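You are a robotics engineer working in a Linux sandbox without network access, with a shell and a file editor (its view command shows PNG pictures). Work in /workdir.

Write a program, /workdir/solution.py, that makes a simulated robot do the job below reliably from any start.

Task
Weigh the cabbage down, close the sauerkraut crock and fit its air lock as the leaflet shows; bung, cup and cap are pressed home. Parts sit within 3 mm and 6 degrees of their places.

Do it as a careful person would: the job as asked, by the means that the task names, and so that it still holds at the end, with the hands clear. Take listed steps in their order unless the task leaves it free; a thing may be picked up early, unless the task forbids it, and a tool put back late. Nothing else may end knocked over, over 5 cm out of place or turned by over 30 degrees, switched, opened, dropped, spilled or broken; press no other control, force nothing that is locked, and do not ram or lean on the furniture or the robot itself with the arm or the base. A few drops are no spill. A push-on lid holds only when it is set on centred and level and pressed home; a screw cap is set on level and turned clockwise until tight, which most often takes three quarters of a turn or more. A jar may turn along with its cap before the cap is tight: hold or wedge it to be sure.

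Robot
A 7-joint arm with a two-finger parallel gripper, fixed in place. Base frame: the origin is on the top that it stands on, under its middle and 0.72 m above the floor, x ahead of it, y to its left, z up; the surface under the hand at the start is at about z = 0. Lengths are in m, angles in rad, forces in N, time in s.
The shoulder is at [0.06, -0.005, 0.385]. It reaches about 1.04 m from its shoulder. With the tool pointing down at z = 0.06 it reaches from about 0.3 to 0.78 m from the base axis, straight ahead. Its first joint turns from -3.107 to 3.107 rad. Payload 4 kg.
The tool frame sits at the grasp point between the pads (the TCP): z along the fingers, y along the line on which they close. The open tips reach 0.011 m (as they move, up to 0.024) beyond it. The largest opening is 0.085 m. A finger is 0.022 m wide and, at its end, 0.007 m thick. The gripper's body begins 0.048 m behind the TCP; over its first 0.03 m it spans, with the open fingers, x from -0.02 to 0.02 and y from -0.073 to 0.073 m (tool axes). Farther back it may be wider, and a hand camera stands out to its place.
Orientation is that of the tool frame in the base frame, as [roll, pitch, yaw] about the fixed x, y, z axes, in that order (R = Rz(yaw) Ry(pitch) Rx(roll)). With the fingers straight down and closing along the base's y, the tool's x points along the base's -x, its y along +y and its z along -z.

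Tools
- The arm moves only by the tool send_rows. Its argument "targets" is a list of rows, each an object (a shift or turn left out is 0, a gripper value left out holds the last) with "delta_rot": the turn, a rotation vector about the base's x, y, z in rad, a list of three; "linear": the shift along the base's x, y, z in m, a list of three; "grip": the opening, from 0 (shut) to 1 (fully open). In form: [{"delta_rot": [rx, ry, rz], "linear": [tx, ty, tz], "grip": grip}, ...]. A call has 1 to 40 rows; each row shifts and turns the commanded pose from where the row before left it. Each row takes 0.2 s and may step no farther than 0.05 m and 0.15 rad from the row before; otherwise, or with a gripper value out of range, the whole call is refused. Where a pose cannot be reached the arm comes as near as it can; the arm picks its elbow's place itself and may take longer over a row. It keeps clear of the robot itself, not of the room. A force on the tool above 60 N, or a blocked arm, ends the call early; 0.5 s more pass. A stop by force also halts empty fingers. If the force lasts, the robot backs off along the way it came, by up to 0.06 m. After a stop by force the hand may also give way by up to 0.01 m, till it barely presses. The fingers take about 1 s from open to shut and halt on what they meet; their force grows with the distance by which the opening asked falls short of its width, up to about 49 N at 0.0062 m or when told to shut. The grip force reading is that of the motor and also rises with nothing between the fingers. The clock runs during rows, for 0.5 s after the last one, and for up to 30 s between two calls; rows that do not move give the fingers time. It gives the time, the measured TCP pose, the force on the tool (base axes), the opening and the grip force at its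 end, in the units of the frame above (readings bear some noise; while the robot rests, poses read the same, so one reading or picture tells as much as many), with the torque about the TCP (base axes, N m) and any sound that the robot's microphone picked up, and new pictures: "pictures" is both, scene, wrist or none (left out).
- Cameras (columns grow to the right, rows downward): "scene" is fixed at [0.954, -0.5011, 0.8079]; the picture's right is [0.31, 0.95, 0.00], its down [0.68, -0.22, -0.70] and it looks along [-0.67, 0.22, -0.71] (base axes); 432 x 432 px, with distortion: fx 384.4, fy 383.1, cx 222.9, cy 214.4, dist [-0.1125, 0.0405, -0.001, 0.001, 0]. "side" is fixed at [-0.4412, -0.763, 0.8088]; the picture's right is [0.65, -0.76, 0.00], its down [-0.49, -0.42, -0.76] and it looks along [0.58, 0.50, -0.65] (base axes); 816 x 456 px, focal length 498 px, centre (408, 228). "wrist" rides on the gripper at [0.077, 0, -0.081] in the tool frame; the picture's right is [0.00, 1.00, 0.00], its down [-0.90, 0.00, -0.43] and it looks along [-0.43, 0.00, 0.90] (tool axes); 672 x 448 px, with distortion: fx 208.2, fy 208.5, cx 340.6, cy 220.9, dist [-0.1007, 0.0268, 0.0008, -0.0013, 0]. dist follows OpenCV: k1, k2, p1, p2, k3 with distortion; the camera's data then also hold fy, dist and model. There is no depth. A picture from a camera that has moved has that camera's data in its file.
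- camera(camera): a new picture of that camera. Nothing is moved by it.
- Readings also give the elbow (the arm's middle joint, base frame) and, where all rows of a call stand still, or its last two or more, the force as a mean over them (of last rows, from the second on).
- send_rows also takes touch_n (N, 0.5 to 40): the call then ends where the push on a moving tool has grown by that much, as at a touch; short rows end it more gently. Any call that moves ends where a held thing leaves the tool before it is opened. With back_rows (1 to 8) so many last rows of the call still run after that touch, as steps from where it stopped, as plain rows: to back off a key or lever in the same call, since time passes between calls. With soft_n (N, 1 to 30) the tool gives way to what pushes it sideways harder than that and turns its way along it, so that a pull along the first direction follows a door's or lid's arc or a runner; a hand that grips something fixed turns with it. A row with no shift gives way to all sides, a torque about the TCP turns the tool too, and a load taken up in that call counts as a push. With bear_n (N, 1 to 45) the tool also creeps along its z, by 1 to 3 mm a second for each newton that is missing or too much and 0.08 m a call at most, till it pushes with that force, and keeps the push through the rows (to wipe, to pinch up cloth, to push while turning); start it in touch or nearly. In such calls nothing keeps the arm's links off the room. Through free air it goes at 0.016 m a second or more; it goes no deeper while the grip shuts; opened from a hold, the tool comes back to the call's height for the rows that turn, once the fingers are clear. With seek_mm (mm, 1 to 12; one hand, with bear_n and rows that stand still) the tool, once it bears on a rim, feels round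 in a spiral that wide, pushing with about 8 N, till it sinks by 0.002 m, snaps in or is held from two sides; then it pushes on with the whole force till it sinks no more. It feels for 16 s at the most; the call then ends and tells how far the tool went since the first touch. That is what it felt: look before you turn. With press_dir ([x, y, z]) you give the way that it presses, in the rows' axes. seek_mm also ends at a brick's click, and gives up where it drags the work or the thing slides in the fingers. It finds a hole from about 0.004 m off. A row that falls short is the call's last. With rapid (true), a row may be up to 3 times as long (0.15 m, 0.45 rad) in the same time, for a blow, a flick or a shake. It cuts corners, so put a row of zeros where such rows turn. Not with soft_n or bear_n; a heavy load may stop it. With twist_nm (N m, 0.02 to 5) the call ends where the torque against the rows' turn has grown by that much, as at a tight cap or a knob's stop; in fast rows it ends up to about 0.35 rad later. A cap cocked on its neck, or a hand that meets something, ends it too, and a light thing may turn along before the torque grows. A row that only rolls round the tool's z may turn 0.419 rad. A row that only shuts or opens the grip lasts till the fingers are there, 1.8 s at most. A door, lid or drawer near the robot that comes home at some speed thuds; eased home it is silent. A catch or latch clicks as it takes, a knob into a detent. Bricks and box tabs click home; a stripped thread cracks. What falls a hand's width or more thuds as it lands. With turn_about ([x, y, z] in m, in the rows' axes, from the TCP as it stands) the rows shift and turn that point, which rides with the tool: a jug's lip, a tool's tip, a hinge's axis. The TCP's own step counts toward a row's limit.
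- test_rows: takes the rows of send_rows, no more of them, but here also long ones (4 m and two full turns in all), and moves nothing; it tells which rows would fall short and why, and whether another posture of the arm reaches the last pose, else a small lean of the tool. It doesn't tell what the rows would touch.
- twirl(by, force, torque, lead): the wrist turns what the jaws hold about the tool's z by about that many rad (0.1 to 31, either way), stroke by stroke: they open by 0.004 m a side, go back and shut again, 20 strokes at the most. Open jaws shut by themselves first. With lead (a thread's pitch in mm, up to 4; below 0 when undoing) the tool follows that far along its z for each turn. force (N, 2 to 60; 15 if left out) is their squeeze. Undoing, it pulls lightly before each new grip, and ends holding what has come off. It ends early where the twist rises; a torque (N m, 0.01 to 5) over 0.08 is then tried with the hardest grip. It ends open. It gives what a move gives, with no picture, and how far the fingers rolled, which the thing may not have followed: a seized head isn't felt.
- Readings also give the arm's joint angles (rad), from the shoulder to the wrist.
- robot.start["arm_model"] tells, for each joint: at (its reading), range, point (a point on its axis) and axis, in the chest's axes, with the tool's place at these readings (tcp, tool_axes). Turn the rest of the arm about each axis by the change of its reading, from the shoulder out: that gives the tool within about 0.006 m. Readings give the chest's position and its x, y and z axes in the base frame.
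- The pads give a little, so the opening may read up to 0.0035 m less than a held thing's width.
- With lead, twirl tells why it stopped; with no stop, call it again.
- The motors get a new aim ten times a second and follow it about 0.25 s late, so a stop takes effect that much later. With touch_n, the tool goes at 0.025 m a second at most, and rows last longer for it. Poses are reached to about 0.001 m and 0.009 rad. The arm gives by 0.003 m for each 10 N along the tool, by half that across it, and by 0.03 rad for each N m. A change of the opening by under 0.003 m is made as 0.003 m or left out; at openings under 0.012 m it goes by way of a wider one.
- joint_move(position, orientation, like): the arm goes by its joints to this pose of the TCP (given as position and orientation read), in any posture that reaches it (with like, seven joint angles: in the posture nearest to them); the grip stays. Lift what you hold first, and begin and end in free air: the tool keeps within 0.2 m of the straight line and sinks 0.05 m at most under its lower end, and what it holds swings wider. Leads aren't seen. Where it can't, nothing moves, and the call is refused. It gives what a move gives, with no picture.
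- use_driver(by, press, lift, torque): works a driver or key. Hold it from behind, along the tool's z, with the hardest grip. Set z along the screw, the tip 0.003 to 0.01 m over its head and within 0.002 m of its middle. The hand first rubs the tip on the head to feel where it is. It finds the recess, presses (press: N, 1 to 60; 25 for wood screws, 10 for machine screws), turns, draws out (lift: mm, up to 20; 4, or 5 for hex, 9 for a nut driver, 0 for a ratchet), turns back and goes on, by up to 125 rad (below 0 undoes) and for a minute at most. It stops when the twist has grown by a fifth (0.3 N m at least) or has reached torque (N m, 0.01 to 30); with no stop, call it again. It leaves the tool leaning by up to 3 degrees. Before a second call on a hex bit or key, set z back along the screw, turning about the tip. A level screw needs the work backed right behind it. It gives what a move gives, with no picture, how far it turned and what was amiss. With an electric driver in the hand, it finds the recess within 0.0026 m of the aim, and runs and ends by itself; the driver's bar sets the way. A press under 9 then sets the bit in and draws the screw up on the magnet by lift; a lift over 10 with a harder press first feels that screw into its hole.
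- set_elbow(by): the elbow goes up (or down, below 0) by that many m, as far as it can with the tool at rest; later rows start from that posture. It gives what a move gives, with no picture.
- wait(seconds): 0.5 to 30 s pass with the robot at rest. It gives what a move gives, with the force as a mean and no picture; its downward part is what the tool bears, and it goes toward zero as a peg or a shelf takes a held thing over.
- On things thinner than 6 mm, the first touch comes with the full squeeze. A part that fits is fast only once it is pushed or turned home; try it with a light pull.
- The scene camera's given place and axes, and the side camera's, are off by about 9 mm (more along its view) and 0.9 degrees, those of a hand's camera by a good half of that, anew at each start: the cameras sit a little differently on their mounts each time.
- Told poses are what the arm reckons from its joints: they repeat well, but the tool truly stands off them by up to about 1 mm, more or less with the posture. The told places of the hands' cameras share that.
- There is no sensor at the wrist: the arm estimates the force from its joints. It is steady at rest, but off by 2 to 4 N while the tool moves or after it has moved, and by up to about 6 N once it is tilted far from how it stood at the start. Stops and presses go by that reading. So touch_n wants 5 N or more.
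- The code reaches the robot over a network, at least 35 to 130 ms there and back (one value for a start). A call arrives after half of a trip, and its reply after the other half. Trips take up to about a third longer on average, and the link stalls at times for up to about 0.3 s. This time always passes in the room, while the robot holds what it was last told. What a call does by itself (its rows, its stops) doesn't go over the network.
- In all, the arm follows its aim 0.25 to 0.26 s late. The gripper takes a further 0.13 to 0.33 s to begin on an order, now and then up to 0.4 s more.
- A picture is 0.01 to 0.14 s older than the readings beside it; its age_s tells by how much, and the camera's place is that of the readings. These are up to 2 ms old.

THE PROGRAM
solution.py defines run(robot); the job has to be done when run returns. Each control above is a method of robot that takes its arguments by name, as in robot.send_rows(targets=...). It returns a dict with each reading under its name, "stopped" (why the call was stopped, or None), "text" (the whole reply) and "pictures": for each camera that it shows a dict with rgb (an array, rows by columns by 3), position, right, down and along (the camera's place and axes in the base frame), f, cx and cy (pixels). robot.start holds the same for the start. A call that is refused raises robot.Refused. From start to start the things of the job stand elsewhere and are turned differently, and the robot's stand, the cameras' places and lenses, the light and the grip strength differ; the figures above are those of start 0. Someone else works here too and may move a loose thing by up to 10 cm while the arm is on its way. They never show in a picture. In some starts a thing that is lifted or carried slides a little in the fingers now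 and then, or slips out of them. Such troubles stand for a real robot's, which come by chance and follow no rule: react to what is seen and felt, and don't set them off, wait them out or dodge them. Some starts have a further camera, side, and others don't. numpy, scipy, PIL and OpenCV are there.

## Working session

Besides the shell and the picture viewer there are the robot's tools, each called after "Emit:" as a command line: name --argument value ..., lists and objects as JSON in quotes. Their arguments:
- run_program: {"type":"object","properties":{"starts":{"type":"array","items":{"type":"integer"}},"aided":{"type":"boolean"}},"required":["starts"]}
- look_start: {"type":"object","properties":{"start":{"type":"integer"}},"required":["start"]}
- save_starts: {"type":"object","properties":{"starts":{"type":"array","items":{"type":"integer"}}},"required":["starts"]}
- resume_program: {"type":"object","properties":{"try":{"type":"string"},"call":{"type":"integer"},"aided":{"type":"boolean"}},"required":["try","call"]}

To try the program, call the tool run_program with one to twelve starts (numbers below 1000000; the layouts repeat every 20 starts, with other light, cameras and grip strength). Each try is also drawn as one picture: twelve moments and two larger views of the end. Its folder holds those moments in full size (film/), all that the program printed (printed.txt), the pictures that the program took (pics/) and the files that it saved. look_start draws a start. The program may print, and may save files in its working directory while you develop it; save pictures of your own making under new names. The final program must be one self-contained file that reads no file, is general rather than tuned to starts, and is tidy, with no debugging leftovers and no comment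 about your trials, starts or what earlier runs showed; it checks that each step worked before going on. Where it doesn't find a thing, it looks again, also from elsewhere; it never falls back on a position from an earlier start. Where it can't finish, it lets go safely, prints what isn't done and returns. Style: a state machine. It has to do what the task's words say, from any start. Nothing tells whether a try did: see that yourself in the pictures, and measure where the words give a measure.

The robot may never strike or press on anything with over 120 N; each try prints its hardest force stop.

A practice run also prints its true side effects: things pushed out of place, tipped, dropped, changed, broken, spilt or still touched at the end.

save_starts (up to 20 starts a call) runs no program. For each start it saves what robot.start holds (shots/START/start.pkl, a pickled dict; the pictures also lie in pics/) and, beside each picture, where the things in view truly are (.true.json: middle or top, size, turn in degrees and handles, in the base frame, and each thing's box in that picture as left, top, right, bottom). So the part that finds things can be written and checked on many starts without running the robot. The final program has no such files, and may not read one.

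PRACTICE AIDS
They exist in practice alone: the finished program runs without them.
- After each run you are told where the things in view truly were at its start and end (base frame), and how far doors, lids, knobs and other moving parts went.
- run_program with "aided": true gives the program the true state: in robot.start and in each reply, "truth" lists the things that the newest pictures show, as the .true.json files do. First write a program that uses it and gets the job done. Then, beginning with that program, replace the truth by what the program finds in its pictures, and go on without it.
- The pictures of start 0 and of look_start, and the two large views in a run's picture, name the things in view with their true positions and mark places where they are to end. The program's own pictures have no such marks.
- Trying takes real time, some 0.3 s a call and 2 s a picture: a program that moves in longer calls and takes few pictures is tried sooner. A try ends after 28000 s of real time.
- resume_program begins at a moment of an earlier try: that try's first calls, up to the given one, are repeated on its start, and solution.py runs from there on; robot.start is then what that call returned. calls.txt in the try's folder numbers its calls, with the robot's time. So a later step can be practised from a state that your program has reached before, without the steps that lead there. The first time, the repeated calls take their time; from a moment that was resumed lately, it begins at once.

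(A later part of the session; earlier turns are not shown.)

```bash
cd /workdir && cat src/s0_head.py src/s5*.py src/s6_job.py
```

```text
"""Closes a sauerkraut crock and fits its air lock, part by part in the leaflet's order.

Each part is found by fitting its shape to the wrist camera's pictures, turned over on the
board if need be, lowered into its seat by touch, pressed home if it is a push fit, and
inspected before the next one is begun.
"""
# --------------------------------------------------------------------------
# Choosing grasps and viewpoints
# --------------------------------------------------------------------------

FINGER_ROOM = 14 * MM
STEEPEST_PICK = 62 * DEG
COST_OF_A_REST = 2


@dataclass
class Transfer:
    """One pick and place of a part."""
    cost: float
    grasp: np.ndarray = None    # the tool's pose in the part's frame
    width: float = None         # the part's width between the pads
    start: np.ndarray = None    # the part's pose when it is taken
    goal: np.ndarray = None     # and when it is let go
    final: bool = False         # whether that is its seat, not a rest on the board


def grasp_of(kind, lean, side):
    """The tool's pose in the part's frame, and the part's width between the pads."""
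    handling = kind.handling
    width, depth, pinch = handling.widths[side] * MM, handling.depth * MM, np.array(handling.pinch) * MM
    axes = turn(Z * side * DEG) @ turn(Y * lean * DEG) @ np.diag([1.0, -1, -1])
    if abs(lean) > 100:     # the part may be standing on its head
        pinch[2] = min(pinch[2], kind.shape.height - 2 * MM - np.abs(axes[2]) @ (11 * MM, 0, depth))
    return pose_at(pinch - (tip_reach(width) - depth) * axes[:, 2], axes), width


def spun(kind, pose):
    """The poses of a part that differ only by a turn about its own axis."""
    if not kind.round:
        return [pose]
    level = bearing(pose[2, :3]) if np.sin(tilt(pose)) > 0.05 else 0
    return [pose @ pose_at(axes=turn(Z * (level + angle * DEG))) for angle in range(0, 360, 15)]


def finger_room(tool, width, floor, terrain):
    """The (cost, extra opening) with which the fingers can get down round a part that rests at a height."""
    for cost, room in ((0, FINGER_ROOM), (3, FINGER_ROOM / 2)):
        points = hand_points(round((width + room) / MM))
        cost += terrain.crowding(apply(tool, points))
        if cost < np.inf:
            return cost, room
    by_touch = 8 if apply(tool, points)[:, 2].min() > floor else np.inf
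    return by_touch + body_room(tool, width, terrain), room


def body_room(tool, width, terrain):
    points = hand_points(round((width + FINGER_ROOM) / MM))
    return terrain.crowding(apply(tool, points[points[:, 2] < -0.065]))


def best_spin(kind, pose, grasp, width, terrain, whim, seated=False):
    """The (cost, part pose) at which the hand is best off with a grasp; seats have room for the fingers."""
    floor = apply(pose, kind.shape.points)[:, 2].min()
    best = np.inf, pose
    for option in spun(kind, pose):
        tool = option @ grasp
        lean = 0 if seated else np.pi - tilt(tool)
        cost = lean ** 2 + 2 * abs(tool[2, 1]) + whim()
        if lean < STEEPEST_PICK and cost < best[0]:
            cost += body_room(tool, width, terrain) if seated else finger_room(tool, width, floor, terrain)[0]
            if cost < best[0]:
                cost += (strain(tool) + strain(shifted(tool, 0.08 * Z))) / 2
                best = min(best, (cost, option), key=lambda pair: pair[0])
    return best


def rests(kind, spot):
    """The poses in which a part can be left on the board at a spot."""
    tilts = [] if kind is CUP else [np.eye(3)]
    tilts += [turn(heading(towards * DEG) * angle * DEG) for angle in kind.lying for towards in range(0, 360, 45)]
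    if not kind.round:
        tilts += [turn(Z * angle * DEG) for angle in (90, 180, 270)]
    return [standing_at(kind, spot, axes) for axes in tilts]


def plan_transfer(part, seat, terrain, whim):
    """The way straight to the seat or else the first of up to two rests that turn the part over."""
    kind = part.kind
    fitting = list(itertools.product(kind.handling.leans, kind.handling.widths))
    turning = fitting + [(lean, 0) for lean in range(-170, 181, 10)
                         if kind.lying and (kind is not CUP or abs(lean) >= 80)]
    poses = [part.pose, seat]

    @cache
    def stance(index, hold):
        return best_spin(kind, poses[index], *grasp_of(kind, *hold), terrain, whim, seated=index == 1)

    @cache
    def transfer(start, end):
        costs = {hold: stance(start, hold)[0] + stance(end, hold)[0] + 0.4 * (hold[1] % 180 > 0)
                 for hold in (fitting if end == 1 else turning) if stance(start, hold)[0] < np.inf}
        if not costs:
            return Transfer(np.inf)
        hold = min(costs, key=costs.get)
        return Transfer(costs[hold], *grasp_of(kind, *hold), stance(start, hold)[1], stance(end, hold)[1], end == 1)

    least, best = transfer(0, 1).cost, transfer(0, 1)
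    for spot in terrain.free_spots(part.middle, 2) if least > COST_OF_A_REST else ():
        stops = range(len(poses), len(poses) + len(rests(kind, spot)))
        poses += rests(kind, spot)
        finish = {stop: transfer(stop, 1).cost for stop in stops}
        for stop in stops:
            onward = min(finish[stop], *(COST_OF_A_REST + transfer(stop, other).cost + finish[other] for other in stops))
            cost = transfer(0, stop).cost + COST_OF_A_REST + onward
            if cost < least:
                least, best = cost, transfer(0, stop)
    if least == np.inf:
        raise Trouble(f"there is no way to take hold of the {kind.name} as it lies")
    return best


def plan_rest(arm, whim):
    """A pose in which the held part can be put down on the board."""
    kind, grasp = arm.held.kind, inverse(arm.held.pose)
    for spot in arm.terrain.free_spots(arm.pose[:3, 3], 3):
        cost, goal = min((best_spin(kind, rest, grasp, arm.gap, arm.terrain, whim) for rest in rests(kind, spot)),
                         key=lambda pair: pair[0])
        if cost < np.inf:
            return goal
    raise Trouble(f"there is no room to put the {kind.name} down")


def vantages(place, radius, arm, screens, whim):
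    """The (cost, tool pose) of the ways to look closely at a place."""
    ring = place + radius * np.array([heading(angle * DEG) for angle in range(0, 360, 30)])
    outward = bearing(place - SHOULDER)
    beyond_reach = max(0, sideways(place, SHOULDER) - 0.69)
    for angle, back in itertools.product(around(150 * DEG, 30 * DEG), (0, 0.03, 0.06)):
        over = place + (0.05 + 0.3 * radius) * Z + back * heading(outward + angle)
        tool = turned(pointing_down(over, outward + angle), heading(outward - np.pi / 2) * beyond_reach / HAND, place)
        lift = arm.headway(tool)
        tool = shifted(tool, lift * Z)
        hidden = sum(screen.hides(ring, apply(tool, CAMERA_PLACE)).mean() for screen in screens)
        yield 10 * (lift + back) + 4 * hidden + strain(tool) + whim(), tool


def from_two_sides(options, start):
    """The two vantages, about a third of a turn apart, that cost least."""
    def apart(first, second):
        return abs(turn_between(first, second)[2])

    pairs = [(cost + other_cost + 0.05 * apart(start, first), first, second)
             for (cost, first), (other_cost, second) in itertools.permutations(options, 2)
             if 100 * DEG < apart(first, second) < 140 * DEG]
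    return min(pairs, key=lambda pair: pair[0])[1:]


def end_on(options, thing):
    """The vantage that best shows one end of a thing."""
    def merit(option):
        return 8 * abs(unit(apply(option[1], CAMERA_PLACE) - thing.middle) @ thing.pose[:3, 2]) - option[0]

    return max(options, key=merit)[1]


# --------------------------------------------------------------------------
# The job, as a state machine
# --------------------------------------------------------------------------

WORK_AREA = np.array([-0.38, -0.54]), np.array([0.76, -0.07])
SWEEPS = (  # x of each stop, y, z, the side of the camera
    ((0.55, 0.33, 0.1, -0.13), -0.31, 0.34, -90 * DEG),
    ((0.6, 0.42, 0.26, 0.03, -0.18), -0.28, 0.27, -70 * DEG),
    ((0.55, 0.38, 0.2, 0.0, -0.15), -0.36, 0.3, -115 * DEG))
PARKED = pointing_down((0.35, -0.28, 0.38), -60 * DEG)
MOST_STEPS = 90     # for each part
SETBACKS_PER_SWEEP = 4
LID_PLAY = 1.6 * MM


class State(Enum):
    SURVEY = auto()
    LOCATE = auto()
    GRASP = auto()
    CARRY = auto()
    SET_DOWN = auto()
    INSERT = auto()
    PRESS = auto()
    INSPECT = auto()
    CENTRE = auto()
    RECOVER = auto()
    REALIGN = auto()
    LEAVE = auto()
    END = auto()


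def top_of(*things):
    return max(apply(thing.pose, thing.kind.shape.points)[:, 2].max() for thing in things)


class Job:
    """Each state's method does one step, checks it and returns the next state."""

    def __init__(self, robot):
        self.arm = Arm(robot)
        self.crock = self.board = None
        self.overview = []  # the pictures of the latest sweep
        self.loose = []     # things seen on the board or table
        self.fitted = []    # parts in their seats, in the leaflet's order
        self.leads = []     # places at which to look for the next part
        self.part = self.transfer = None
        self.sweeps = self.steps = self.setbacks = self.centrings = 0
        self.chance = np.random.default_rng(0)

    def run(self):
        state = State.SURVEY
        while state is not State.END:
            self.steps += 1
            state = self.step(state if self.steps < MOST_STEPS else State.LEAVE)
        missing = [kind.name for kind in LEAFLET_ORDER[len(self.fitted):]]
        print("Not done: " + ", ".join(missing) if missing else "The crock is closed and its air lock is fitted.")

    def step(self, state):
        try:
            return getattr(self, state.name.lower())()
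        except (Trouble, self.arm.robot.Refused) as trouble:
            print(f"{state.name.lower()}: {trouble}")
            self.setbacks += 1
            return State.END if state is State.LEAVE else State.RECOVER

    # ---- what the states share

    @property
    def kind(self):
        return LEAFLET_ORDER[len(self.fitted)]

    def whim(self):
        """A little noise on the planner's costs, so that a retry goes about it differently."""
        return self.chance.uniform(0, 0.3 * min(self.setbacks, 4))

    def fitted_part(self, kind):
        return next((thing for thing in self.fitted if thing.kind is kind), None)

    def map_terrain(self, *further):
        things = [self.board, self.crock, *self.loose, *self.fitted, *further]
        self.arm.terrain = Terrain([thing for thing in things if thing])

    def seat(self):
        """The pose in which the next part belongs."""
        base = self.fitted_part(LID) if self.kind in AIR_LOCK else self.crock
        axes, other_half = self.crock.pose[:3, :3], self.fitted_part(WEIGHT)
        if axes[:, 1] @ (-other_half.pose[:3, 1] if other_half else Y) < 0:
            axes = turn(Z * np.pi) @ axes
        return pose_at(base.pose[:3, 3] + self.kind.handling.seat * MM * Z, axes)

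    def is_seated(self, part):
        """Whether a part is in its seat; a first attempt is held to tighter bounds than the task's."""
        seat, points = Thing(part.kind, self.seat()), part.kind.shape.points
        height = np.abs(apply(part.pose, points) - apply(seat.pose, points))[:, 2].max()
        angle = tilt(part.pose) if part.kind.round else np.linalg.norm(turn_between(seat.pose, part.pose))
        bound = min(2.2 + 0.4 * self.setbacks, 3) * MM
        return sideways(part.middle, seat.middle) < bound and height < bound + 1.3 * MM and angle < 5 * DEG

    def on_crock(self, place):
        return sideways(place, self.crock.middle) < 0.075

    def look_from(self, tools):
        views = []
        for tool in tools:
            self.arm.travel(tool)
            views.append(self.arm.look())
        return views

    def look_at_crock(self, top=0.0, angles=(-60, 60)):
        place = level(self.crock.middle) + max(0.235, top + 0.04) * Z
        outward = bearing(place - SHOULDER)
        if wrapped(bearing(self.arm.pose[:3, 0]) - outward) > 0:
            angles = angles[::-1]
        return self.look_from(pointing_down(place, outward + angle * DEG) for angle in angles)

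    def tool_at_goal(self):
        return self.transfer.goal @ inverse(self.arm.held.pose)

    def short_of_rim(self, tool):
        """A tool pose at the seat, raised if the finger tips would meet the rim round it."""
        tips = apply(tool, np.vstack(finger_blocks(self.transfer.width)[:2]))[:, 2].min()
        return shifted(tool, max(0, self.seat()[2, 3] + self.kind.handling.rim * MM - tips) * Z)

    def clear_hand(self):
        """Lifts the empty hand straight up, out of everything, and opens it."""
        arm = self.arm
        arm.rise(arm.terrain.headway(np.vstack([arm.outline(arm.pose), apply(arm.pose, hand_points(85))])))
        arm.grip(FULL_GAP)

    def let_go(self):
        """Opens the fingers a little, notes where the part was left and clears the hand."""
        arm = self.arm
        self.part = Thing(self.kind, arm.pose @ arm.held.pose)
        self.leads = [self.part.middle]
        self.map_terrain(self.part)
        arm.grip(max(arm.gap, self.transfer.width) + self.kind.handling.release * MM)
        self.clear_hand()

    # ---- finding things

    def survey(self):
        """Sweeps the camera over the table and notes where everything is."""
        stops, y, z, yaw = SWEEPS[self.sweeps % len(SWEEPS)]
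        self.sweeps += 1
        if self.arm.pose[0, 3] < np.mean(stops):
            stops = stops[::-1]
        self.arm.grip(FULL_GAP)
        self.overview = self.look_from(pointing_down((x, y, z), yaw) for x in stops)
        if self.board:
            self.follow_crock(self.overview)
        else:
            self.first_bearings(self.overview)
        wanted = [*LEAFLET_ORDER[len(self.fitted):], STAND]
        self.loose = [thing for kind in dict.fromkeys(wanted)
                      for thing in detect(kind, self.overview, *WORK_AREA, [self.crock], wanted.count(kind))]
        self.map_terrain()
        self.leads = self.fresh_leads() + self.leads
        if self.setbacks:
            self.leads.insert(1, self.crock.middle)
        return State.LOCATE

    def fresh_leads(self):
        """Where the sweep showed the next part, and then where it showed something like it."""
        sightings = [thing.middle for thing in self.loose if thing.kind is self.kind]
        guesses = spots(self.kind, self.overview, *WORK_AREA, BOARD_TOP, 3) + 0.015 * Z
        return sightings + [place for place in guesses if not self.on_crock(place)
                            and all(sideways(place, sighting) > 0.04 for sighting in sightings)]

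    def first_bearings(self, views):
        """Finds crock and board, and calibrates the camera on the fingers and the large parts."""
        calibrate_on_pads(views)
        crocks = detect(CROCK, views, *WORK_AREA, tries=3)
        if not crocks:
            raise Trouble("the crock is not in sight")
        self.crock = crocks[0]
        self.map_terrain()
        landmarks = [thing for kind in (LID, DISC, GASKET) for thing in detect(kind, views, *WORK_AREA, crocks)]
        close = self.look_at_crock(angles=(-120, 0, 120))
        calibrate_on_things(crocks + landmarks, views + close, crocks)
        self.crock = recognise(CROCK, self.crock.pose[:3, 3], close, (), False)
        if self.crock.support < 0.75 - 0.1 * self.sweeps:
            raise Trouble("the pictures of the crock do not agree with each other")
        self.board = find_board(views, self.crock)

    def follow_crock(self, views):
        """Finds the crock again, with all that is in it, if it has been moved."""
        top = self.fitted_part(LID) or self.crock
        found = [identify(top.kind, spot, views, ()) for spot in spots(top.kind, views, *WORK_AREA, top.pose[2, 3], 4)]
        now = distinct([fit(top, views, LEVEL), *filter(None, found)])[0]
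        if sideways(now.middle, top.middle) > 3 * MM:
            spin = 0 if top.kind.round else wrapped(2 * turn_between(top.pose, now.pose)[2]) / 2
            pivot, shift = top.middle, level(now.middle - top.middle)
            for thing in [self.crock, *self.fitted]:
                thing.pose = shifted(turned(thing.pose, spin * Z, pivot), shift)
            self.map_terrain()
            self.measure_crock(self.look_at_crock(top_of(self.crock, *self.fitted) + self.kind.shape.height))

    def measure_crock(self, views, *further):
        """Measures the lid and the crock afresh, with what they carry; tells whether both were seen."""
        for base in filter(None, (self.fitted_part(LID), self.crock)):
            screens = [thing for thing in [self.crock, *self.fitted, *further] if thing is not base]
            now = track(base, views, LEVEL if base.kind is LID else ON_FLOOR, screens)
            if now.support < base.kind.looks.support + 0.1:
                return False
            riders = AIR_LOCK if base.kind is LID else (DISC, WEIGHT, GASKET)
            move = now.pose @ inverse(base.pose)
            for thing in [base, *(thing for thing in self.fitted if thing.kind in riders)]:
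                thing.pose = move @ thing.pose
        return True

    def locate(self):
        """Looks closely at the next lead, and measures the part if it is there."""
        if not self.leads:
            raise Trouble(f"the {self.kind.name} is not where it was looked for")
        kind, place = self.kind, self.leads.pop(0)
        if self.on_crock(place):
            return self.locate_on_crock()
        place = level(place) + min(place[2], 0.035) * Z
        options = list(vantages(place, kind.shape.radius, self.arm, [self.crock], self.whim))
        views = self.look_from(from_two_sides(options, self.arm.pose))
        found = identify(kind, level(place) + BOARD_TOP * Z, views, [self.crock])
        if not found or found.support < kind.looks.support + 0.2:
            nearby = detect(kind, views, place - 0.15, place + 0.15, [self.crock], tries=3)
            found = next(iter(distinct([*filter(None, [found]), *nearby])), None)
        self.loose = [thing for thing in self.loose if thing.kind is not kind
                      or (kind is WEIGHT and sideways(thing.middle, place) > 0.03)]
        if not found:
            return State.LOCATE
        if sideways(found.middle, place) > 0.025:
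            self.leads.insert(0, found.middle)
            return State.LOCATE
        if kind.lying and both_ways(found, views, [self.crock])[1].evidence > 0.75 * found.evidence:
            views += self.look_from([end_on(options, found)])
            found = both_ways(found, views, [self.crock])[0]
        if kind.lying and np.sin(tilt(found.pose)) < np.sin(7 * DEG):
            found = fit(levelled(found), views, LEVEL, [self.crock], (3, 2, 2))
        self.part = found
        return State.GRASP

    def locate_on_crock(self):
        """Looks for the part at any height in or on the crock."""
        kind, centre, top = self.kind, self.crock.middle, top_of(self.crock, *self.fitted)
        views, screens = self.look_at_crock(top + kind.shape.height), [self.crock, *self.fitted]
        found = [fit(track(Thing(kind, self.seat()), views, LEVEL, screens), views, FREE, screens)]
        if found[0].support < kind.looks.support + 0.2 or not has_its_colour(found[0], views, screens):
            floors = np.arange(min(self.seat()[2, 3], 0.175), top + 0.012, 0.02)
            places = [spot for floor in floors for spot in spots(kind, views, centre - 0.08, centre + 0.08, floor, 1)]
            places.append(apply(self.seat(), level(kind.shape.middle)))
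            found = distinct(filter(None, (identify(kind, place, views, screens, askew=True) for place in places)))
        if not found:
            return State.LOCATE
        self.part = found[0]
        self.measure_crock(views, self.part)
        self.map_terrain(self.part)
        return self.after_placing() if self.is_seated(self.part) else State.GRASP

    # ---- moving parts

    def grasp(self):
        """Lowers the open fingers round the part, sees that it is still there, and grips it."""
        arm, part = self.arm, self.part
        self.leads = [part.middle]
        self.map_terrain()
        self.transfer = plan_transfer(part, self.seat(), arm.terrain, self.whim)
        pick, width = self.transfer.start @ self.transfer.grasp, self.transfer.width
        stop = self.short_of_rim(pick) if self.on_crock(part.middle) else pick
        opening = width + finger_room(pick, width, 0, arm.terrain)[1]
        self.map_terrain(part)
        arm.grip(opening)
        arm.travel(stop)
        if arm.lower(stop) and arm.pose[2, 3] > stop[2, 3] + 2 * MM:
            raise Trouble(f"the fingers met something on their way down to the {self.kind.name}")
        arm.settle(stop)
        seen = fit(part, [arm.look()], LEVEL * 0.05, [self.crock, *self.fitted], (3, 2, 2))
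        if seen.support < 0.7 * self.kind.looks.support:
            raise Trouble(f"the {self.kind.name} is no longer between the fingers")
        arm.grip(width - self.kind.handling.squeeze * MM)
        if not arm.gripping or not width / 2 < arm.gap < width + 6 * MM:
            arm.grip(opening)
            raise Trouble(f"the fingers did not close on the {self.kind.name}")
        off_plan = (inverse(arm.pose) @ pick)[:3, 3] * (1, 0, 1)
        arm.held = Thing(self.kind, shifted(inverse(self.transfer.grasp), off_plan))
        self.map_terrain()
        away = level(part.middle - self.crock.middle)
        under_handles = CROCK.shape.radius + self.kind.shape.radius + 5 * MM - np.linalg.norm(away)
        if under_handles > 0 and not self.on_crock(part.middle):
            arm.follow([shifted(arm.pose, under_handles * unit(away) + 0.05 * Z)], 0.015)
        return State.CARRY

    def carry(self):
        """Carries the part to just over its goal and sees whether it has slid in the fingers."""
        arm = self.arm
        arm.travel(self.tool_at_goal())
        expected = Thing(self.kind, arm.pose @ arm.held.pose)
        seen = find_in_fingers(expected, self.transfer.width, arm.look())
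        recognised = seen.support > 0.7 * self.kind.looks.support
        if recognised:
            arm.held.pose = inverse(arm.pose) @ seen.pose
        askew = np.linalg.norm(turn_between(expected.pose, seen.pose)) > 10 * DEG
        if askew if recognised else self.transfer.final:
            raise Trouble(f"the {self.kind.name} does not sit right in the fingers")
        if seen.pose is not expected.pose:
            arm.follow([shifted(self.tool_at_goal(), arm.headway(self.tool_at_goal()) * Z)])
        return State.INSERT if self.transfer.final else State.SET_DOWN

    def set_down(self):
        """Rests the part on the board, to take a new hold of it."""
        if not self.arm.land(self.tool_at_goal(), 20 * MM):
            raise Trouble(f"the {self.kind.name} did not meet the board")
        self.let_go()
        return State.REALIGN if self.setbacks else State.LOCATE

    def insert(self):
        """Lowers the part into its seat, and feels for the opening if it lands on a rim."""
        arm, handling, home = self.arm, self.kind.handling, self.tool_at_goal()
        if self.kind is LID:
            home = shifted(home, level(self.fitted_part(GASKET).middle - self.crock.middle))
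        entrance, end = shifted(home, (handling.entry + 5) * MM * Z), self.short_of_rim(home)
        highest = end[2, 3] + handling.slack * MM
        arm.snapped = False
        if arm.lower(entrance):
            raise Trouble(f"the {self.kind.name} met something above its seat")
        arm.settle(entrance)
        if not arm.land(end, 14 * MM):
            raise Trouble(f"the {self.kind.name} did not meet its seat")
        if self.kind is LID:
            self.bed_lid()
        elif handling.pressed or arm.pose[2, 3] > highest:
            arm.bear(14)
            if arm.pose[2, 3] > highest and not arm.snapped:
                arm.bear(14, seek_mm=4)
        if arm.pose[2, 3] > highest and not arm.snapped:
            raise Trouble(f"the {self.kind.name} does not go into its seat")
        self.let_go()
        return self.after_placing()

    def bed_lid(self):
        """Pushes the held lid into the gasket and slides both to the middle of the crock."""
        arm = self.arm
        arm.bear(12)
        if sideways(self.tool_at_goal()[:3, 3], arm.pose[:3, 3]) > 1 * MM:
            arm.nudge(self.tool_at_goal()[:3, 3])
            arm.bear(12)

    def after_placing(self):
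        return State.PRESS if self.kind.handling.pressed and not self.arm.snapped else State.INSPECT

    def press(self):
        """Presses on the part's top with the closed finger tips, harder and harder, until it is home."""
        arm = self.arm
        height = self.seat()[2, 3] + self.kind.shape.height + tip_reach(0)
        tool = pointing_down(level(self.part.middle) + (height + 4 * MM) * Z, bearing(self.part.middle - SHOULDER))
        arm.grip(0)
        arm.travel(tool)
        if not arm.lower(tool):
            arm.settle(tool)
        if arm.pose[2, 3] > height + 8 * MM:
            raise Trouble(f"the {self.kind.name} stands too high to be pressed")
        arm.bear(25, 35, 45, 53)
        if arm.pose[2, 3] < height - 4 * MM:
            raise Trouble(f"the finger tips did not find the {self.kind.name} in its seat")
        if not arm.snapped and (arm.pose[2, 3] > height + 2 * MM or not self.setbacks):
            raise Trouble(f"the {self.kind.name} did not snap home")
        self.clear_hand()
        return State.INSPECT

    def inspect(self):
        """Looks at the crock from two sides and checks that the part sits in its place."""
        kind, views, screens = self.kind, self.look_at_crock(top_of(self.part)), [self.crock, *self.fitted]
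        self.part = max((fit(guess, views, FREE, screens) for guess in (Thing(kind, self.seat()), self.part)),
                        key=evidence_for)
        if not self.measure_crock(views, self.part):
            self.leads = []
            raise Trouble("the crock is not where it was")
        if kind.handling.pressed and self.arm.snapped:
            self.part = Thing(kind, self.seat())
        elif self.part.support < 0.7 * kind.looks.support:
            raise Trouble(f"the {kind.name} is not where it was put")
        elif not self.is_seated(self.part):
            print(f"inspect: the {kind.name} is off its place")
            self.setbacks += 1
            return State.GRASP
        if kind in AIR_LOCK and self.centrings < 2 and sideways(self.seat()[:3, 3], self.crock.middle) > LID_PLAY:
            return State.CENTRE
        self.fitted.append(levelled(self.part))
        self.map_terrain()
        self.steps = self.setbacks = self.centrings = 0
        self.arm.snapped = False
        if len(self.fitted) == len(LEAFLET_ORDER):
            return State.LEAVE
        self.leads = self.fresh_leads()
        return State.LOCATE

    def centre(self):
        """Takes the lid by its neck, from the side, and slides it back to the middle of the crock."""
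        arm, lid = self.arm, self.fitted_part(LID)
        self.centrings += 1
        grasp, width = grasp_of(LID, -65, 0)
        tool = shifted(best_spin(LID, lid.pose, grasp, width, arm.terrain, self.whim, True)[1] @ grasp, 4 * MM * Z)
        arm.grip(width + 2 * FINGER_ROOM)
        arm.travel(tool)
        if arm.lower(tool):
            raise Trouble("the fingers met something on their way down to the lid's neck")
        arm.settle(tool)
        try:
            arm.grip(width - LID.handling.squeeze * MM)
            arm.nudge(tool[:3, 3] + self.crock.middle - lid.middle)
        finally:
            arm.grip(width + 2 * FINGER_ROOM)
        self.clear_hand()
        return State.INSPECT

    # ---- when something has gone wrong, and at the end

    def recover(self):
        """Puts a held part back on the board, or clears the hand and looks for the part again."""
        arm = self.arm
        arm.come_free()
        arm.unload()
        if arm.held:
            arm.rise(arm.headway(arm.pose))
            self.transfer.goal, self.transfer.final = plan_rest(arm, self.whim), False
            return State.CARRY
        if arm.lost:
            self.leads, arm.lost = [arm.lost.middle], None
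        self.clear_hand()
        return State.LOCATE if self.leads and self.setbacks % SETBACKS_PER_SWEEP else State.SURVEY

    def realign(self):
        """Measures the crock again before a new attempt, and searches for it if it has gone."""
        return State.LOCATE if self.measure_crock(self.look_at_crock()) else State.SURVEY

    def leave(self):
        """Puts down what is still held and takes the hand well clear."""
        arm = self.arm
        if arm.held:
            try:
                self.transfer.goal, self.transfer.final = plan_rest(arm, self.whim), False
                arm.travel(self.tool_at_goal())
            finally:
                if arm.held:
                    arm.lower(shifted(arm.pose, -arm.pose[2, 3] * Z))
                    self.let_go()
        arm.unload()
        self.clear_hand()
        arm.travel(PARKED)
        return State.END


def run(robot):
    Job(robot).run()
```

```bash
cd /workdir && cat src/s4_arm.py
```

```text
# --------------------------------------------------------------------------
# Room to move in
# --------------------------------------------------------------------------

CAMERA_PLACE = np.array([0.077, 0, -0.081])
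TALLEST_LOOSE_PART = BOARD_TOP + LID.shape.height


@cache
def hand_points(gap_mm):
    """Points on the fingers, the gripper's body, the cameras and the wrist (tool frame)."""
    blocks = finger_blocks(gap_mm * MM)
    blocks.append(grid((0.04, 0.095), (-0.025, 0.025), (-0.11, -0.07)).reshape(-1, 3))
    blocks.append(grid((0.03, 0.08), (-0.05, 0.05), (-0.21, -0.14)).reshape(-1, 3))
    lines = [spaced(start, end, 9 * MM) for block in blocks for start, end in itertools.combinations(block, 2)]
    rings = [0.052 * heading(angle * DEG) - back * Z
             for angle in range(0, 360, 12) for back in np.arange(0.075, 0.38, 0.02)]
    return np.vstack([*blocks, *lines, rings])


class Terrain:
    """A height map of the known things, with the space behind the board kept clear."""

    CELL = 2 * MM
    LOW, HIGH = np.array([-0.6, -0.8]), np.array([0.9, 0.4])

    def __init__(self, things):
        x, y = np.moveaxis(grid(*(np.arange(self.LOW[i], self.HIGH[i], self.CELL) for i in (0, 1))), -1, 0)
        leaflet_and_sill = np.clip(1.3 * (y + 0.1), 0, 0.42)
        robot_foot = 0.11 * ((np.abs(x) < 0.17) & (y > -0.14))
        worktop = 0.42 * (x < -0.42)
        self.height = np.maximum.reduce([leaflet_and_sill, robot_foot, worktop]).astype(np.float32)
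        for thing in things:
            skin = apply(thing.pose, thing.kind.shape.skin)
            np.maximum.at(self.height, self.cells(skin), skin[:, 2].astype(np.float32))
        self.widened = {}

    def cells(self, points):
        index = ((points[..., :2] - self.LOW) / self.CELL + 0.5).astype(int)
        return tuple(np.moveaxis(np.clip(index, 0, np.array(self.height.shape) - 1), -1, 0))

    def clearance(self, points, margin):
        """The least height of the points over everything within the margin to their sides."""
        if margin not in self.widened:
            size = 2 * round(margin / self.CELL) + 1
            self.widened[margin] = cv2.dilate(self.height, cv2.getStructuringElement(cv2.MORPH_ELLIPSE, (size, size)))
        return (points[:, 2] - self.widened[margin][self.cells(points)]).min()

    def crowding(self, points):
        """A cost that grows as things stand closer to the points; infinite if they are in the way."""
        for margin, cost in ((14 * MM, 0), (8 * MM, 0.4), (4 * MM, 1.2), (2 * MM, 3)):
            if self.clearance(points, margin) > 0.5 * MM:
                return cost
        return np.inf

    def headway(self, points):
        """How far the points must rise to travel safely."""
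        return max(0, 0.02 - self.clearance(points, 22 * MM), TALLEST_LOOSE_PART + 0.012 - points[:, 2].min())

    def free_spots(self, near, count):
        """Roomy places on the board in easy reach, the best first."""
        bare = ndimage.binary_closing(np.abs(self.height - BOARD_TOP) < 3 * MM)
        places = grid(np.arange(-0.3, 0.6, 0.02), np.arange(-0.5, -0.1, 0.02), [BOARD_TOP]).reshape(-1, 3)
        room = ndimage.distance_transform_edt(bare, self.CELL)[self.cells(places)]
        merit = (np.minimum(room, 0.09) - 0.05 * np.linalg.norm(places - near, axis=1)
                 - 0.25 * np.abs(np.linalg.norm(places - SHOULDER * (1, 1, 0), axis=1) - 0.46))
        best = []
        for place in places[np.argsort(-merit)]:
            if len(best) < count and all(np.linalg.norm(place - other) > 0.1 for other in best):
                best.append(place)
        return best


# --------------------------------------------------------------------------
# The arm
# --------------------------------------------------------------------------

SHOULDER = np.array([0.06, 0, 0.385])
UPPER_ARM, FOREARM, HAND = 0.4208, 0.3143, 0.3095
JOINT_LIMITS = np.array([3.05, 2.2, 3.05, 2.53, 3.05, 2.04, 3.05])
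JOINT_MARGINS = np.array([0.1, 0.1, 0.1, 0.012, 0.2, 0.12, 0.2])
TRAVEL_LEAN = 20 * DEG
MOST_BEARING = 45


class Trouble(Exception):
    """A step did not go as planned."""


def wrapped(angles):
    return (angles + np.pi) % (2 * np.pi) - np.pi


def zyz_angles(axes):
    """Both sets of turns about z, y and z that give the axes."""
    first, second = bearing(axes[:, 2]), np.arccos(np.clip(axes[2, 2], -1, 1))
    third = bearing((turn(-Y * second) @ turn(-Z * first) @ axes)[:, 0])
    return np.array([first, second, third]), wrapped(np.array([first + np.pi, -second, third + np.pi]))


def lean_of(tool):
    """The level rotation vector that leans the fingers from straight down to where they point."""
    return unit(np.cross(-Z, tool[:3, 2])) * (np.pi - tilt(tool))


def postures(tool):
    """The (cost, joint angles) of the elbow-up postures that reach a tool pose."""
    wrist = tool[:3, 3] - HAND * tool[:3, 2] - SHOULDER
    span = np.linalg.norm(wrist)
    if not 0.2 < span < UPPER_ARM + FOREARM - 0.012:
        return
    bend = np.arccos((span ** 2 - UPPER_ARM ** 2 - FOREARM ** 2) / (2 * UPPER_ARM * FOREARM))
    pitch = np.arccos(wrist[2] / span) - np.arctan2(FOREARM * np.sin(bend), UPPER_ARM + FOREARM * np.cos(bend))
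    swivels = around(45 * DEG, 15 * DEG) if np.pi - tilt(tool) > TRAVEL_LEAN + DEG else [0]
    for swivel in swivels:
        upper = turn(unit(wrist) * swivel) @ turn(Z * bearing(wrist)) @ turn(Y * pitch)
        shoulder = min(zyz_angles(upper), key=lambda angles: abs(angles[2])) * (1, 1, -1)
        for angles in zyz_angles((upper @ turn(Y * bend)).T @ tool[:3, :3] * (-1, -1, 1)):
            joints = np.array([*shoulder, bend, *angles * (-1, 1, -1)])
            spare = JOINT_LIMITS - np.abs(joints)
            if np.all(spare > JOINT_MARGINS):
                cramped = np.maximum(0, 0.5 - spare[4:]).sum() + max(0, 0.25 - joints[5])
                cramped += 5 * max(0, -0.05 - pitch)    # a mast stands behind the arm
                yield 1.5 * swivel ** 2 + 0.3 * joints[4] ** 2 + 0.02 * joints[6] ** 2 + 2 * cramped, joints


def strain(tool):
    """The cost of the easiest posture for a tool pose; infinite if it is out of reach."""
    return min((cost for cost, _ in postures(tool)), default=np.inf)


def straightened(tool):
    """The tool pose with its lean cut down to the one that the hand travels with."""
    lean = lean_of(tool)
    return turned(tool, -unit(lean) * max(0, np.linalg.norm(lean) - TRAVEL_LEAN), tool[:3, 3])


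def way_between(start, end):
    """Poses along a straight line; the hand turns the way round that its last joint allows."""
    def coordinates(tool):
        lean, outward = lean_of(tool), bearing(tool[:3, 3] - HAND * tool[:3, 2] - SHOULDER)
        return np.array([*tool[:3, 3], *lean, outward + wrapped(bearing(turn(-lean) @ tool[:3, 0]) - outward)])

    first, last = coordinates(start), coordinates(end)
    count = int(max(np.linalg.norm((last - first)[:3]) / 0.03, np.linalg.norm((last - first)[3:]) / 0.13)) + 2
    return [turned(pointing_down(row[:3], row[6]), row[3:6], row[:3]) for row in np.linspace(first, last, count)]


class Arm:
    """Moves the robot, and raises Trouble when a move is cut short or the held part is lost."""

    def __init__(self, robot):
        self.robot, self.reading = robot, robot.start
        self.mount = Mount()
        self.terrain = Terrain([])
        self.held = None    # the part in the fingers, posed in the tool frame
        self.lost = None    # a part that has slipped out, posed where that happened
        self.asked_gap = FULL_GAP
        self.snapped = False

    @property
    def pose(self):
        return pose_at(self.reading["position"], Rotation.from_euler("xyz", self.reading["orientation"]).as_matrix())

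    @property
    def gap(self):
        return self.reading["finger_gap"]

    @property
    def push(self):
        return self.reading["wrist_force"][2]

    @property
    def gripping(self):
        return self.gap > self.asked_gap + 0.4 * MM and self.reading["finger_force"] > 3

    def note(self, reading):
        self.reading = reading
        self.snapped |= any(sound in str(reading.get("heard")) for sound in ("snap", "click"))
        if self.held and not self.gripping:
            self.reading = self.robot.wait(seconds=0.5)
        if self.held and not self.gripping:
            self.lost, self.held = Thing(self.held.kind, self.pose @ self.held.pose), None
            raise Trouble(f"the {self.lost.kind.name} slipped out of the fingers")
        if "blocked" in str(reading["stopped"]):
            raise Trouble("the arm was blocked")

    def send(self, rows, **options):
        self.note(self.robot.send_rows(targets=rows, **options))

    def outline(self, tool):
        """Points on the hand and the held part, with the tool at a pose."""
        points = hand_points(round(self.gap / MM))
        if self.held:
            points = np.vstack([points, apply(self.held.pose, self.held.kind.shape.points)])
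        return apply(tool, points)

    def headway(self, tool):
        return self.terrain.headway(self.outline(tool))

    def look(self):
        self.send([{}], pictures="wrist")
        return View(self.reading["pictures"]["wrist"], self.pose, self.gap, self.mount)

    def grip(self, gap):
        self.held, self.asked_gap = None, np.clip(gap, 0, FULL_GAP)
        if abs(self.gap - self.asked_gap) > 0.5 * MM:
            self.send([{"grip": float(self.asked_gap / FULL_GAP)}, {}, {}])

    def follow(self, poses, step=0.04, **options):
        """Goes straight from pose to pose; tells whether it got to the end without a stop."""
        rows = []
        for start, end in itertools.pairwise([self.pose, *poses]):
            shift, spin = end[:3, 3] - start[:3, 3], turn_between(start, end)
            count = int(max(np.linalg.norm(shift) / step, np.linalg.norm(spin) / 0.145)) + 1
            rows += [{"linear": (shift / count).tolist(), "delta_rot": (spin / count).tolist()}] * count
        for first in range(0, len(rows), 40):
            self.send(rows[first:first + 40], **options)
            if self.reading["stopped"]:
                return False
        return True

    def is_at(self, tool):
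        return (np.linalg.norm(tool[:3, 3] - self.pose[:3, 3]) < 5 * MM
                and np.linalg.norm(turn_between(self.pose, tool)) < 2.5 * DEG)

    def settle(self, tool):
        """Trims away the small error that a move leaves."""
        for _ in range(4):
            error = np.linalg.norm((tool[:3, 3] - self.pose[:3, 3]) * (1, 1, 0.35))
            if error < 0.55 * MM and np.linalg.norm(turn_between(self.pose, tool)) < 0.7 * DEG or self.push > 5:
                return
            self.follow([blend(self.pose, tool, 0.7)], 5 * MM)

    def lower(self, tool, step=4.5 * MM):
        """Moves to a pose unless the hand touches something first; tells whether it did."""
        return not self.follow([tool], step, touch_n=8)

    def land(self, tool, overshoot):
        """Lowers the hand, slowly at the last, to where it should touch; tells whether it touched."""
        above = shifted(tool, 5 * MM * Z)
        if self.pose[2, 3] > above[2, 3] + 2 * MM:
            if self.lower(above):
                return True
            self.settle(above)
        return self.lower(shifted(tool, -overshoot * Z), 2 * MM)

    def rise(self, height):
        if height > 2 * MM:
            self.follow([shifted(self.pose, Z * height)], 0.025)

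    def nudge(self, place):
        """Lifts what is gripped just off its seat and sets it down with the TCP over a place close by."""
        lifted = shifted(self.pose, 4 * MM * Z)
        over = shifted(lifted, level(place - lifted[:3, 3]))
        self.follow([lifted, lifted, over], 2 * MM)
        self.settle(over)
        self.lower(shifted(over, -10 * MM * Z), 2 * MM)

    def bear(self, *forces, **options):
        """Pushes down with one force after another until something snaps home, then takes the push off."""
        for force in forces:
            self.send([{}] * 6, bear_n=min(force, MOST_BEARING), press_dir=[0, 0, -1], **options)
            if force > MOST_BEARING:
                self.spring(force)
            if self.snapped or self.push < force / 2:
                break
        self.unload()

    def spring(self, force):
        """Changes the downward push to a force by way of the arm's own give."""
        give = (0.14 + 0.14 * self.pose[2, 2] ** 2) * MM
        self.send([{"linear": [0, 0, float(give * (self.push - force))]}])

    def unload(self):
        for _ in range(5):
            if self.push > 6:
                self.spring(2)

    def come_free(self):
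        """Eases the arm off whatever one of its links is touching."""
        outward = unit(level(self.pose[:3, 3] - SHOULDER))
        for way in (outward, Z, -outward, Z):
            if "leant" in self.reading["text"]:
                self.reading = self.robot.send_rows(targets=[{"linear": (5 * MM * way).tolist()}])

    def move_joints(self, tool, like):
        """Goes to a pose in the posture nearest to the given one, if the arm finds a way."""
        axes = tool[:3, :3]
        yaw = bearing(axes[:, 0])
        rest = turn(-Z * yaw) @ axes
        angles = np.array([np.arctan2(-rest[1, 2], rest[1, 1]), np.arctan2(-rest[2, 0], rest[0, 0]), yaw])
        try:
            self.note(self.robot.joint_move(position=tool[:3, 3].tolist(), orientation=angles.tolist(),
                                            like=like.tolist()))
        except self.robot.Refused:
            pass

    def swing(self, tool):
        """Turns the hand about the TCP, high enough and in stages, into the easiest posture."""
        start = self.pose
        shares = np.linspace(0, 1, int(np.linalg.norm(turn_between(start, tool)) / (36 * DEG)) + 2)
        lift = max(self.headway(blend(start, tool, share)) for share in shares) + 0.015
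        self.rise(lift)
        start, tool = shifted(start, Z * lift), shifted(tool, Z * lift)
        first = np.array(self.reading["joint angles"])
        _, last = min(postures(tool), key=lambda option: option[0], default=(0, first))
        for share in shares[1:]:
            self.move_joints(blend(start, tool, share), first + share * (last - first))
            if self.reading["stopped"]:
                break
        if not self.is_at(tool):
            raise Trouble("the arm could not swing the hand round")

    def travel(self, target):
        """Goes over everything in the way to a pose, or to the lowest safe pose above it."""
        if self.headway(self.pose) > 0.015:
            self.rise(self.headway(self.pose))
        if np.pi - tilt(self.pose) > TRAVEL_LEAN + 3 * DEG or self.twisted():
            self.swing(straightened(self.pose))
        way = way_between(self.pose, straightened(target))
        heights = np.array([tool[2, 3] + self.headway(tool) for tool in way])
        last = heights[-1]
        heights = np.minimum(np.maximum.accumulate(heights), np.maximum.accumulate(heights[::-1])[::-1])
        apart = np.abs(np.arange(len(way))[:, None] - np.arange(len(way)))
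        heights = (heights - 0.035 * np.maximum(apart - 1, 0)).max(1)
        poses = [shifted(tool, Z * (height - tool[2, 3])) for tool, height in zip(way + way[-1:], [*heights, last])]
        if not self.follow([poses[0], *poses[:-1], *poses[-2:]], 0.048) or not self.is_at(poses[-1]):
            raise Trouble("the arm did not get where it was sent")
        if np.pi - tilt(target) > TRAVEL_LEAN:
            self.swing(pose_at(poses[-1][:3, 3], target[:3, :3]))

    def twisted(self):
        """Whether elbow or wrist have wandered far from the easiest posture."""
        joints = np.array(self.reading["joint angles"])
        _, easiest = min(postures(self.pose), key=lambda option: option[0], default=(0, joints))
        return np.abs(joints - easiest)[[1, 4, 5, 6]].max() > 0.8
```

```bash
cd /workdir && sed -n 322,360p runs/017_start119/log.txt | cut -c1-260; echo ------; sed -n 298,322p runs/017_start223/log.txt | cut -c1-260
```

```text
== GRASP air lock cup
  #201 t424 send3 [0. 0. 0.] {'grip': 48.0} -> [ 534.6 -299.5   84.6] F[-0.3  0.5  0.5] g48.1/0   
  #202 t426 send6 [-2.8 -1.1  8.8]  -> [ 531.5 -300.5   94.2] F[-0.4  1.7  0.1] g48.1/0   
  #203 t428 send12 [  0.3  -0.1 -52.3] {'touch_n': 8} -> [ 531.8 -300.4   40.8] F[0.2 1.1 1.5] g48.1/0 q[-0.2  1.2  0.7  1.4 -0.8  0.9 -1.1]  
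  #204 t429 send1 [0. 0. 0.] {'pictures': 'wrist'} -> [ 531.4 -300.2   41.5] F[0.2 0.6 1.2] g48.1/0   
  #205 t431 send3 [0. 0. 0.] {'grip': 28.0} -> [ 531.5 -300.3   41.6] F[0.4 0.5 1.6] g33.7/27   
 plan cost 1.16 final True hold 90 lean at goal 90
 -> CARRY cpu 0.2
== CARRY air lock cup
  #206 t432 send3 [ 0.   0.  60.7]  -> [ 531.3 -300.2  102.2] F[-0.6  0.6 -0.9] g33.7/28 q[-0.1  1.1  0.8  1.4 -0.7  1.  -1.2]  
  #207 t433 send1 [ 0.   0.  15.1]  -> [ 531.5 -300.6  116.5] F[ 0.2  0.8 -0.2] g33.7/27   
  #208 t436 join0 [0. 0. 0.]  -> [ 531.  -300.4  116.6] F[-1.2  1.6 -0.6] g33.7/28 q[-0.5  0.9  0.   1.4  0.   0.8 -1.7]  
  #209 t441 send20 [-351.6   75.4  158. ]  -> [ 179.5 -225.4  275.9] F[0.9 0.4 1. ] g33.7/28 q[-2.8  0.4 -1.6  2.4  0.2  0.6  0.8]  
  #210 t442 send1 [ 0.   0.  19.4]  -> [ 179.  -224.5  294.7] F[-0.6  0.1 -1.7] g33.7/28   
  #211 joint_move REFUSED it found no way there; nothing moved
  #212 joint_move REFUSED it found no way there; nothing moved
!! carry: the arm could not swing the hand round
 -> RECOVER cpu 0.0
== RECOVER air lock cup
 -> CARRY cpu 0.1
== CARRY air lock cup
  #213 t446 send15 [ 161.  -137.6 -192.7]  -> [ 340.8 -362.3  101.7] F[-0.2  1.   0.7] g33.7/27 q[-1.   0.8 -0.2  1.9  0.4  0.5 -1. ]  
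  #214 t447 send1 [0. 0. 0.] {'pictures': 'wrist'} -> [ 340.5 -362.4  102.1] F[0.  0.9 1. ] g33.7/27   
 inhand cup [ 340.8 -360.2   90.1] T85.7 y-88.6 s0.72 e359 | moved [0. 0. 0.] [0. 0. 0.] | plan cup [ 340.8 -360.2   90.1] T85.7 y-88.6 s0.00 e0
 -> SET_DOWN cpu 0.2
== SET_DOWN air lock cup
  #215 t450 send13 [ -0.8   0.2 -54.7] {'touch_n': 8} -> [ 339.1 -362.4   47.9] F[-0.1  0.6  3. ] g33.7/28 q[-1.   0.9 -0.1  1.9  0.4  0.3 -1.1]  
  #216 t451 send1 [ 0.4  0.1 -0.3]  -> [ 338.8 -362.3   47.7] F[0.9 1.  1.2] g33.7/28   
  #217 t452 send1 [ 0.6  0.1 -0.2]  -> [ 339.5 -362.5   47.4] F[-0.8  1.8  0.3] g33.7/28   
  #218 t454 send13 [  0.2   0.3 -25. ] {'touch_n': 8} -> [ 339.  -362.4   41.6] F[ 1.7 -0.1  1.2] g33.7/28  row 6: TOUCH pos {'stopped in row 6': 'the force on the tool changed by as much as was asked; the commanded pose now li'}
  #219 t456 send3 [0. 0. 0.] {'grip': 48.0} -> [ 339.  -362.3   41.6] F[ 1.6 -0.1  1. ] g48.8/0   
  #220 t457 send3 [ 0.   0.  51.8]  -> [ 339.1 -362.1   93.9] F[-1.   1.2 -1.8] g48.8/0 q[-1.   0.8 -0.2  1.9  0.4  0.4 -1. ]  
  #221 t459 send3 [0. 0. 0.] {'grip': 85.0} -> [ 339.5 -362.4   94. ] F[-0.6  1.3 -0.6] g85.1/0   
 -> REALIGN cpu 0.0
== REALIGN air lock cup
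  #222 t462 send13 [-148.8  134.4  147.6]  -> [ 191.2 -227.4  241.3] F[-0.9 -0.2  1.2] g85.1/0 q[-1.2  0.2 -0.2  2.3  0.   0.7 -1.1]  
  #223 t463 send1 [0. 0. 0.] {'pictures': 'wrist'} -> [ 191.2 -227.7  241.6] F[-0.7 -0.4  1.2] g85.1/0   
  #224 t468 send21 [-0.5 -0.3 -0. ]  -> [ 191.2 -228.5  241.1] F[ 0.3  1.  -0.4] g85.1/0   
  #225 t469 send1 [0. 0. 0.] {'pictures': 'wrist'} -> [ 191.2 -228.4  241. ] F[ 0.2  1.5 -0.3] g85.1/0   
------
  #192 t409 send1 [0. 0. 0.] {'pictures': 'wrist'} -> [ 190.2 -470.3   83. ] F[1.4 1.4 0.1] g85.2/0   
  #193 t414 send21 [-0.2 -0.7 -0.1]  -> [ 190.2 -469.8   83.5] F[ 0.6 -0.5 -1.4] g85.2/0   
  #194 t415 send1 [0. 0. 0.] {'pictures': 'wrist'} -> [ 190.2 -469.9   83.6] F[ 0.4 -0.5 -1.2] g85.2/0   
 -> LOCATE cpu 2.9
== LOCATE air lock cup
  #195 t420 send7 [-75.2  37.9  -0.7]  -> [ 114.8 -432.5   82.9] F[ 1.2 -0.5  0. ] g85.2/0 q[-1.5  0.8 -0.1  1.9  0.2  0.4  0.9]  
  #196 t421 send1 [0. 0. 0.] {'pictures': 'wrist'} -> [ 114.9 -432.5   82.8] F[ 1.2 -0.4  0. ] g85.2/0   
  #197 t426 send21 [0.1 0.5 0.1]  -> [ 114.7 -432.4   83.3] F[ 0.3 -0.7 -1.6] g85.2/0   
  #198 t426 send1 [0. 0. 0.] {'pictures': 'wrist'} -> [ 114.8 -432.4   83.3] F[ 0.3 -0.7 -1.6] g85.2/0   
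 -> LOCATE cpu 2.8
== LOCATE air lock cup
  #199 t438 send17 [ -8.8 360.4  79.3]  -> [ 109.2 -181.5  215.8] F[-0.4  0.4 -1.8] g85.2/0 q[-2.4  0.6 -1.5  2.5  0.8  0.8 -3. ]  {'out of reach, approached as far as the arm can': 'row 12 (row 12: joint 4, 7 at its end (1 is at the shoulder); short by 0.027 
!! locate: the arm did not get where it was sent
 -> RECOVER cpu 0.1
== RECOVER air lock cup
 -> SURVEY cpu 0.0
== SURVEY air lock cup
  #200 t442 send20 [-289.2  -98.5   54.2]  -> [-181.1 -280.6  270.3] F[ 1.8 -0.4 -1. ] g85.2/0 q[-3.   1.3 -2.   1.9  1.2  1.9 -0.2]  
  #201 t443 send1 [0. 0. 0.] {'pictures': 'wrist'} -> [-180.9 -280.6  269.8] F[ 2.  -0.6 -0.8] g85.2/0   
  #202 t444 send1 [ 0.  0. 15.]  -> [-180.2 -281.1  285. ] F[ 0.4  1.7 -0.7] g85.2/0   
  #203 t450 join0 [0. 0. 0.]  -> [-181.1 -280.2  285.1] F[ 0.   1.  -0.6] g85.2/0 q[-2.3  0.3  0.   1.9 -0.   0.9  1.1]  
  #204 t453 send12 [211.1   0.2 -15.1]  -> [  30.3 -280.6  269.1] F[ 0.7  1.6 -1.3] g85.2/0 q[-1.8  0.1 -0.1  2.2  0.   0.8  0.4]  
  #205 t454 send1 [0. 0. 0.] {'pictures': 'wrist'} -> [  30.4 -280.6  269.3] F[ 0.8  1.7 -1. ] g85.2/0   
  #206 t457 send12 [229.6   0.6   0.7]  -> [ 259.6 -279.2  269.9] F[-1.7 -1.5  0.1] g85.2/0 q[-1.2  0.3 -0.3  2.   0.1  0.8 -0.4]  
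  #207 t458 send1 [0. 0. 0.] {'pictures': 'wrist'} -> [ 259.4 -279.2  270. ] F[-1.8 -1.4  0.1] g85.2/0   
```

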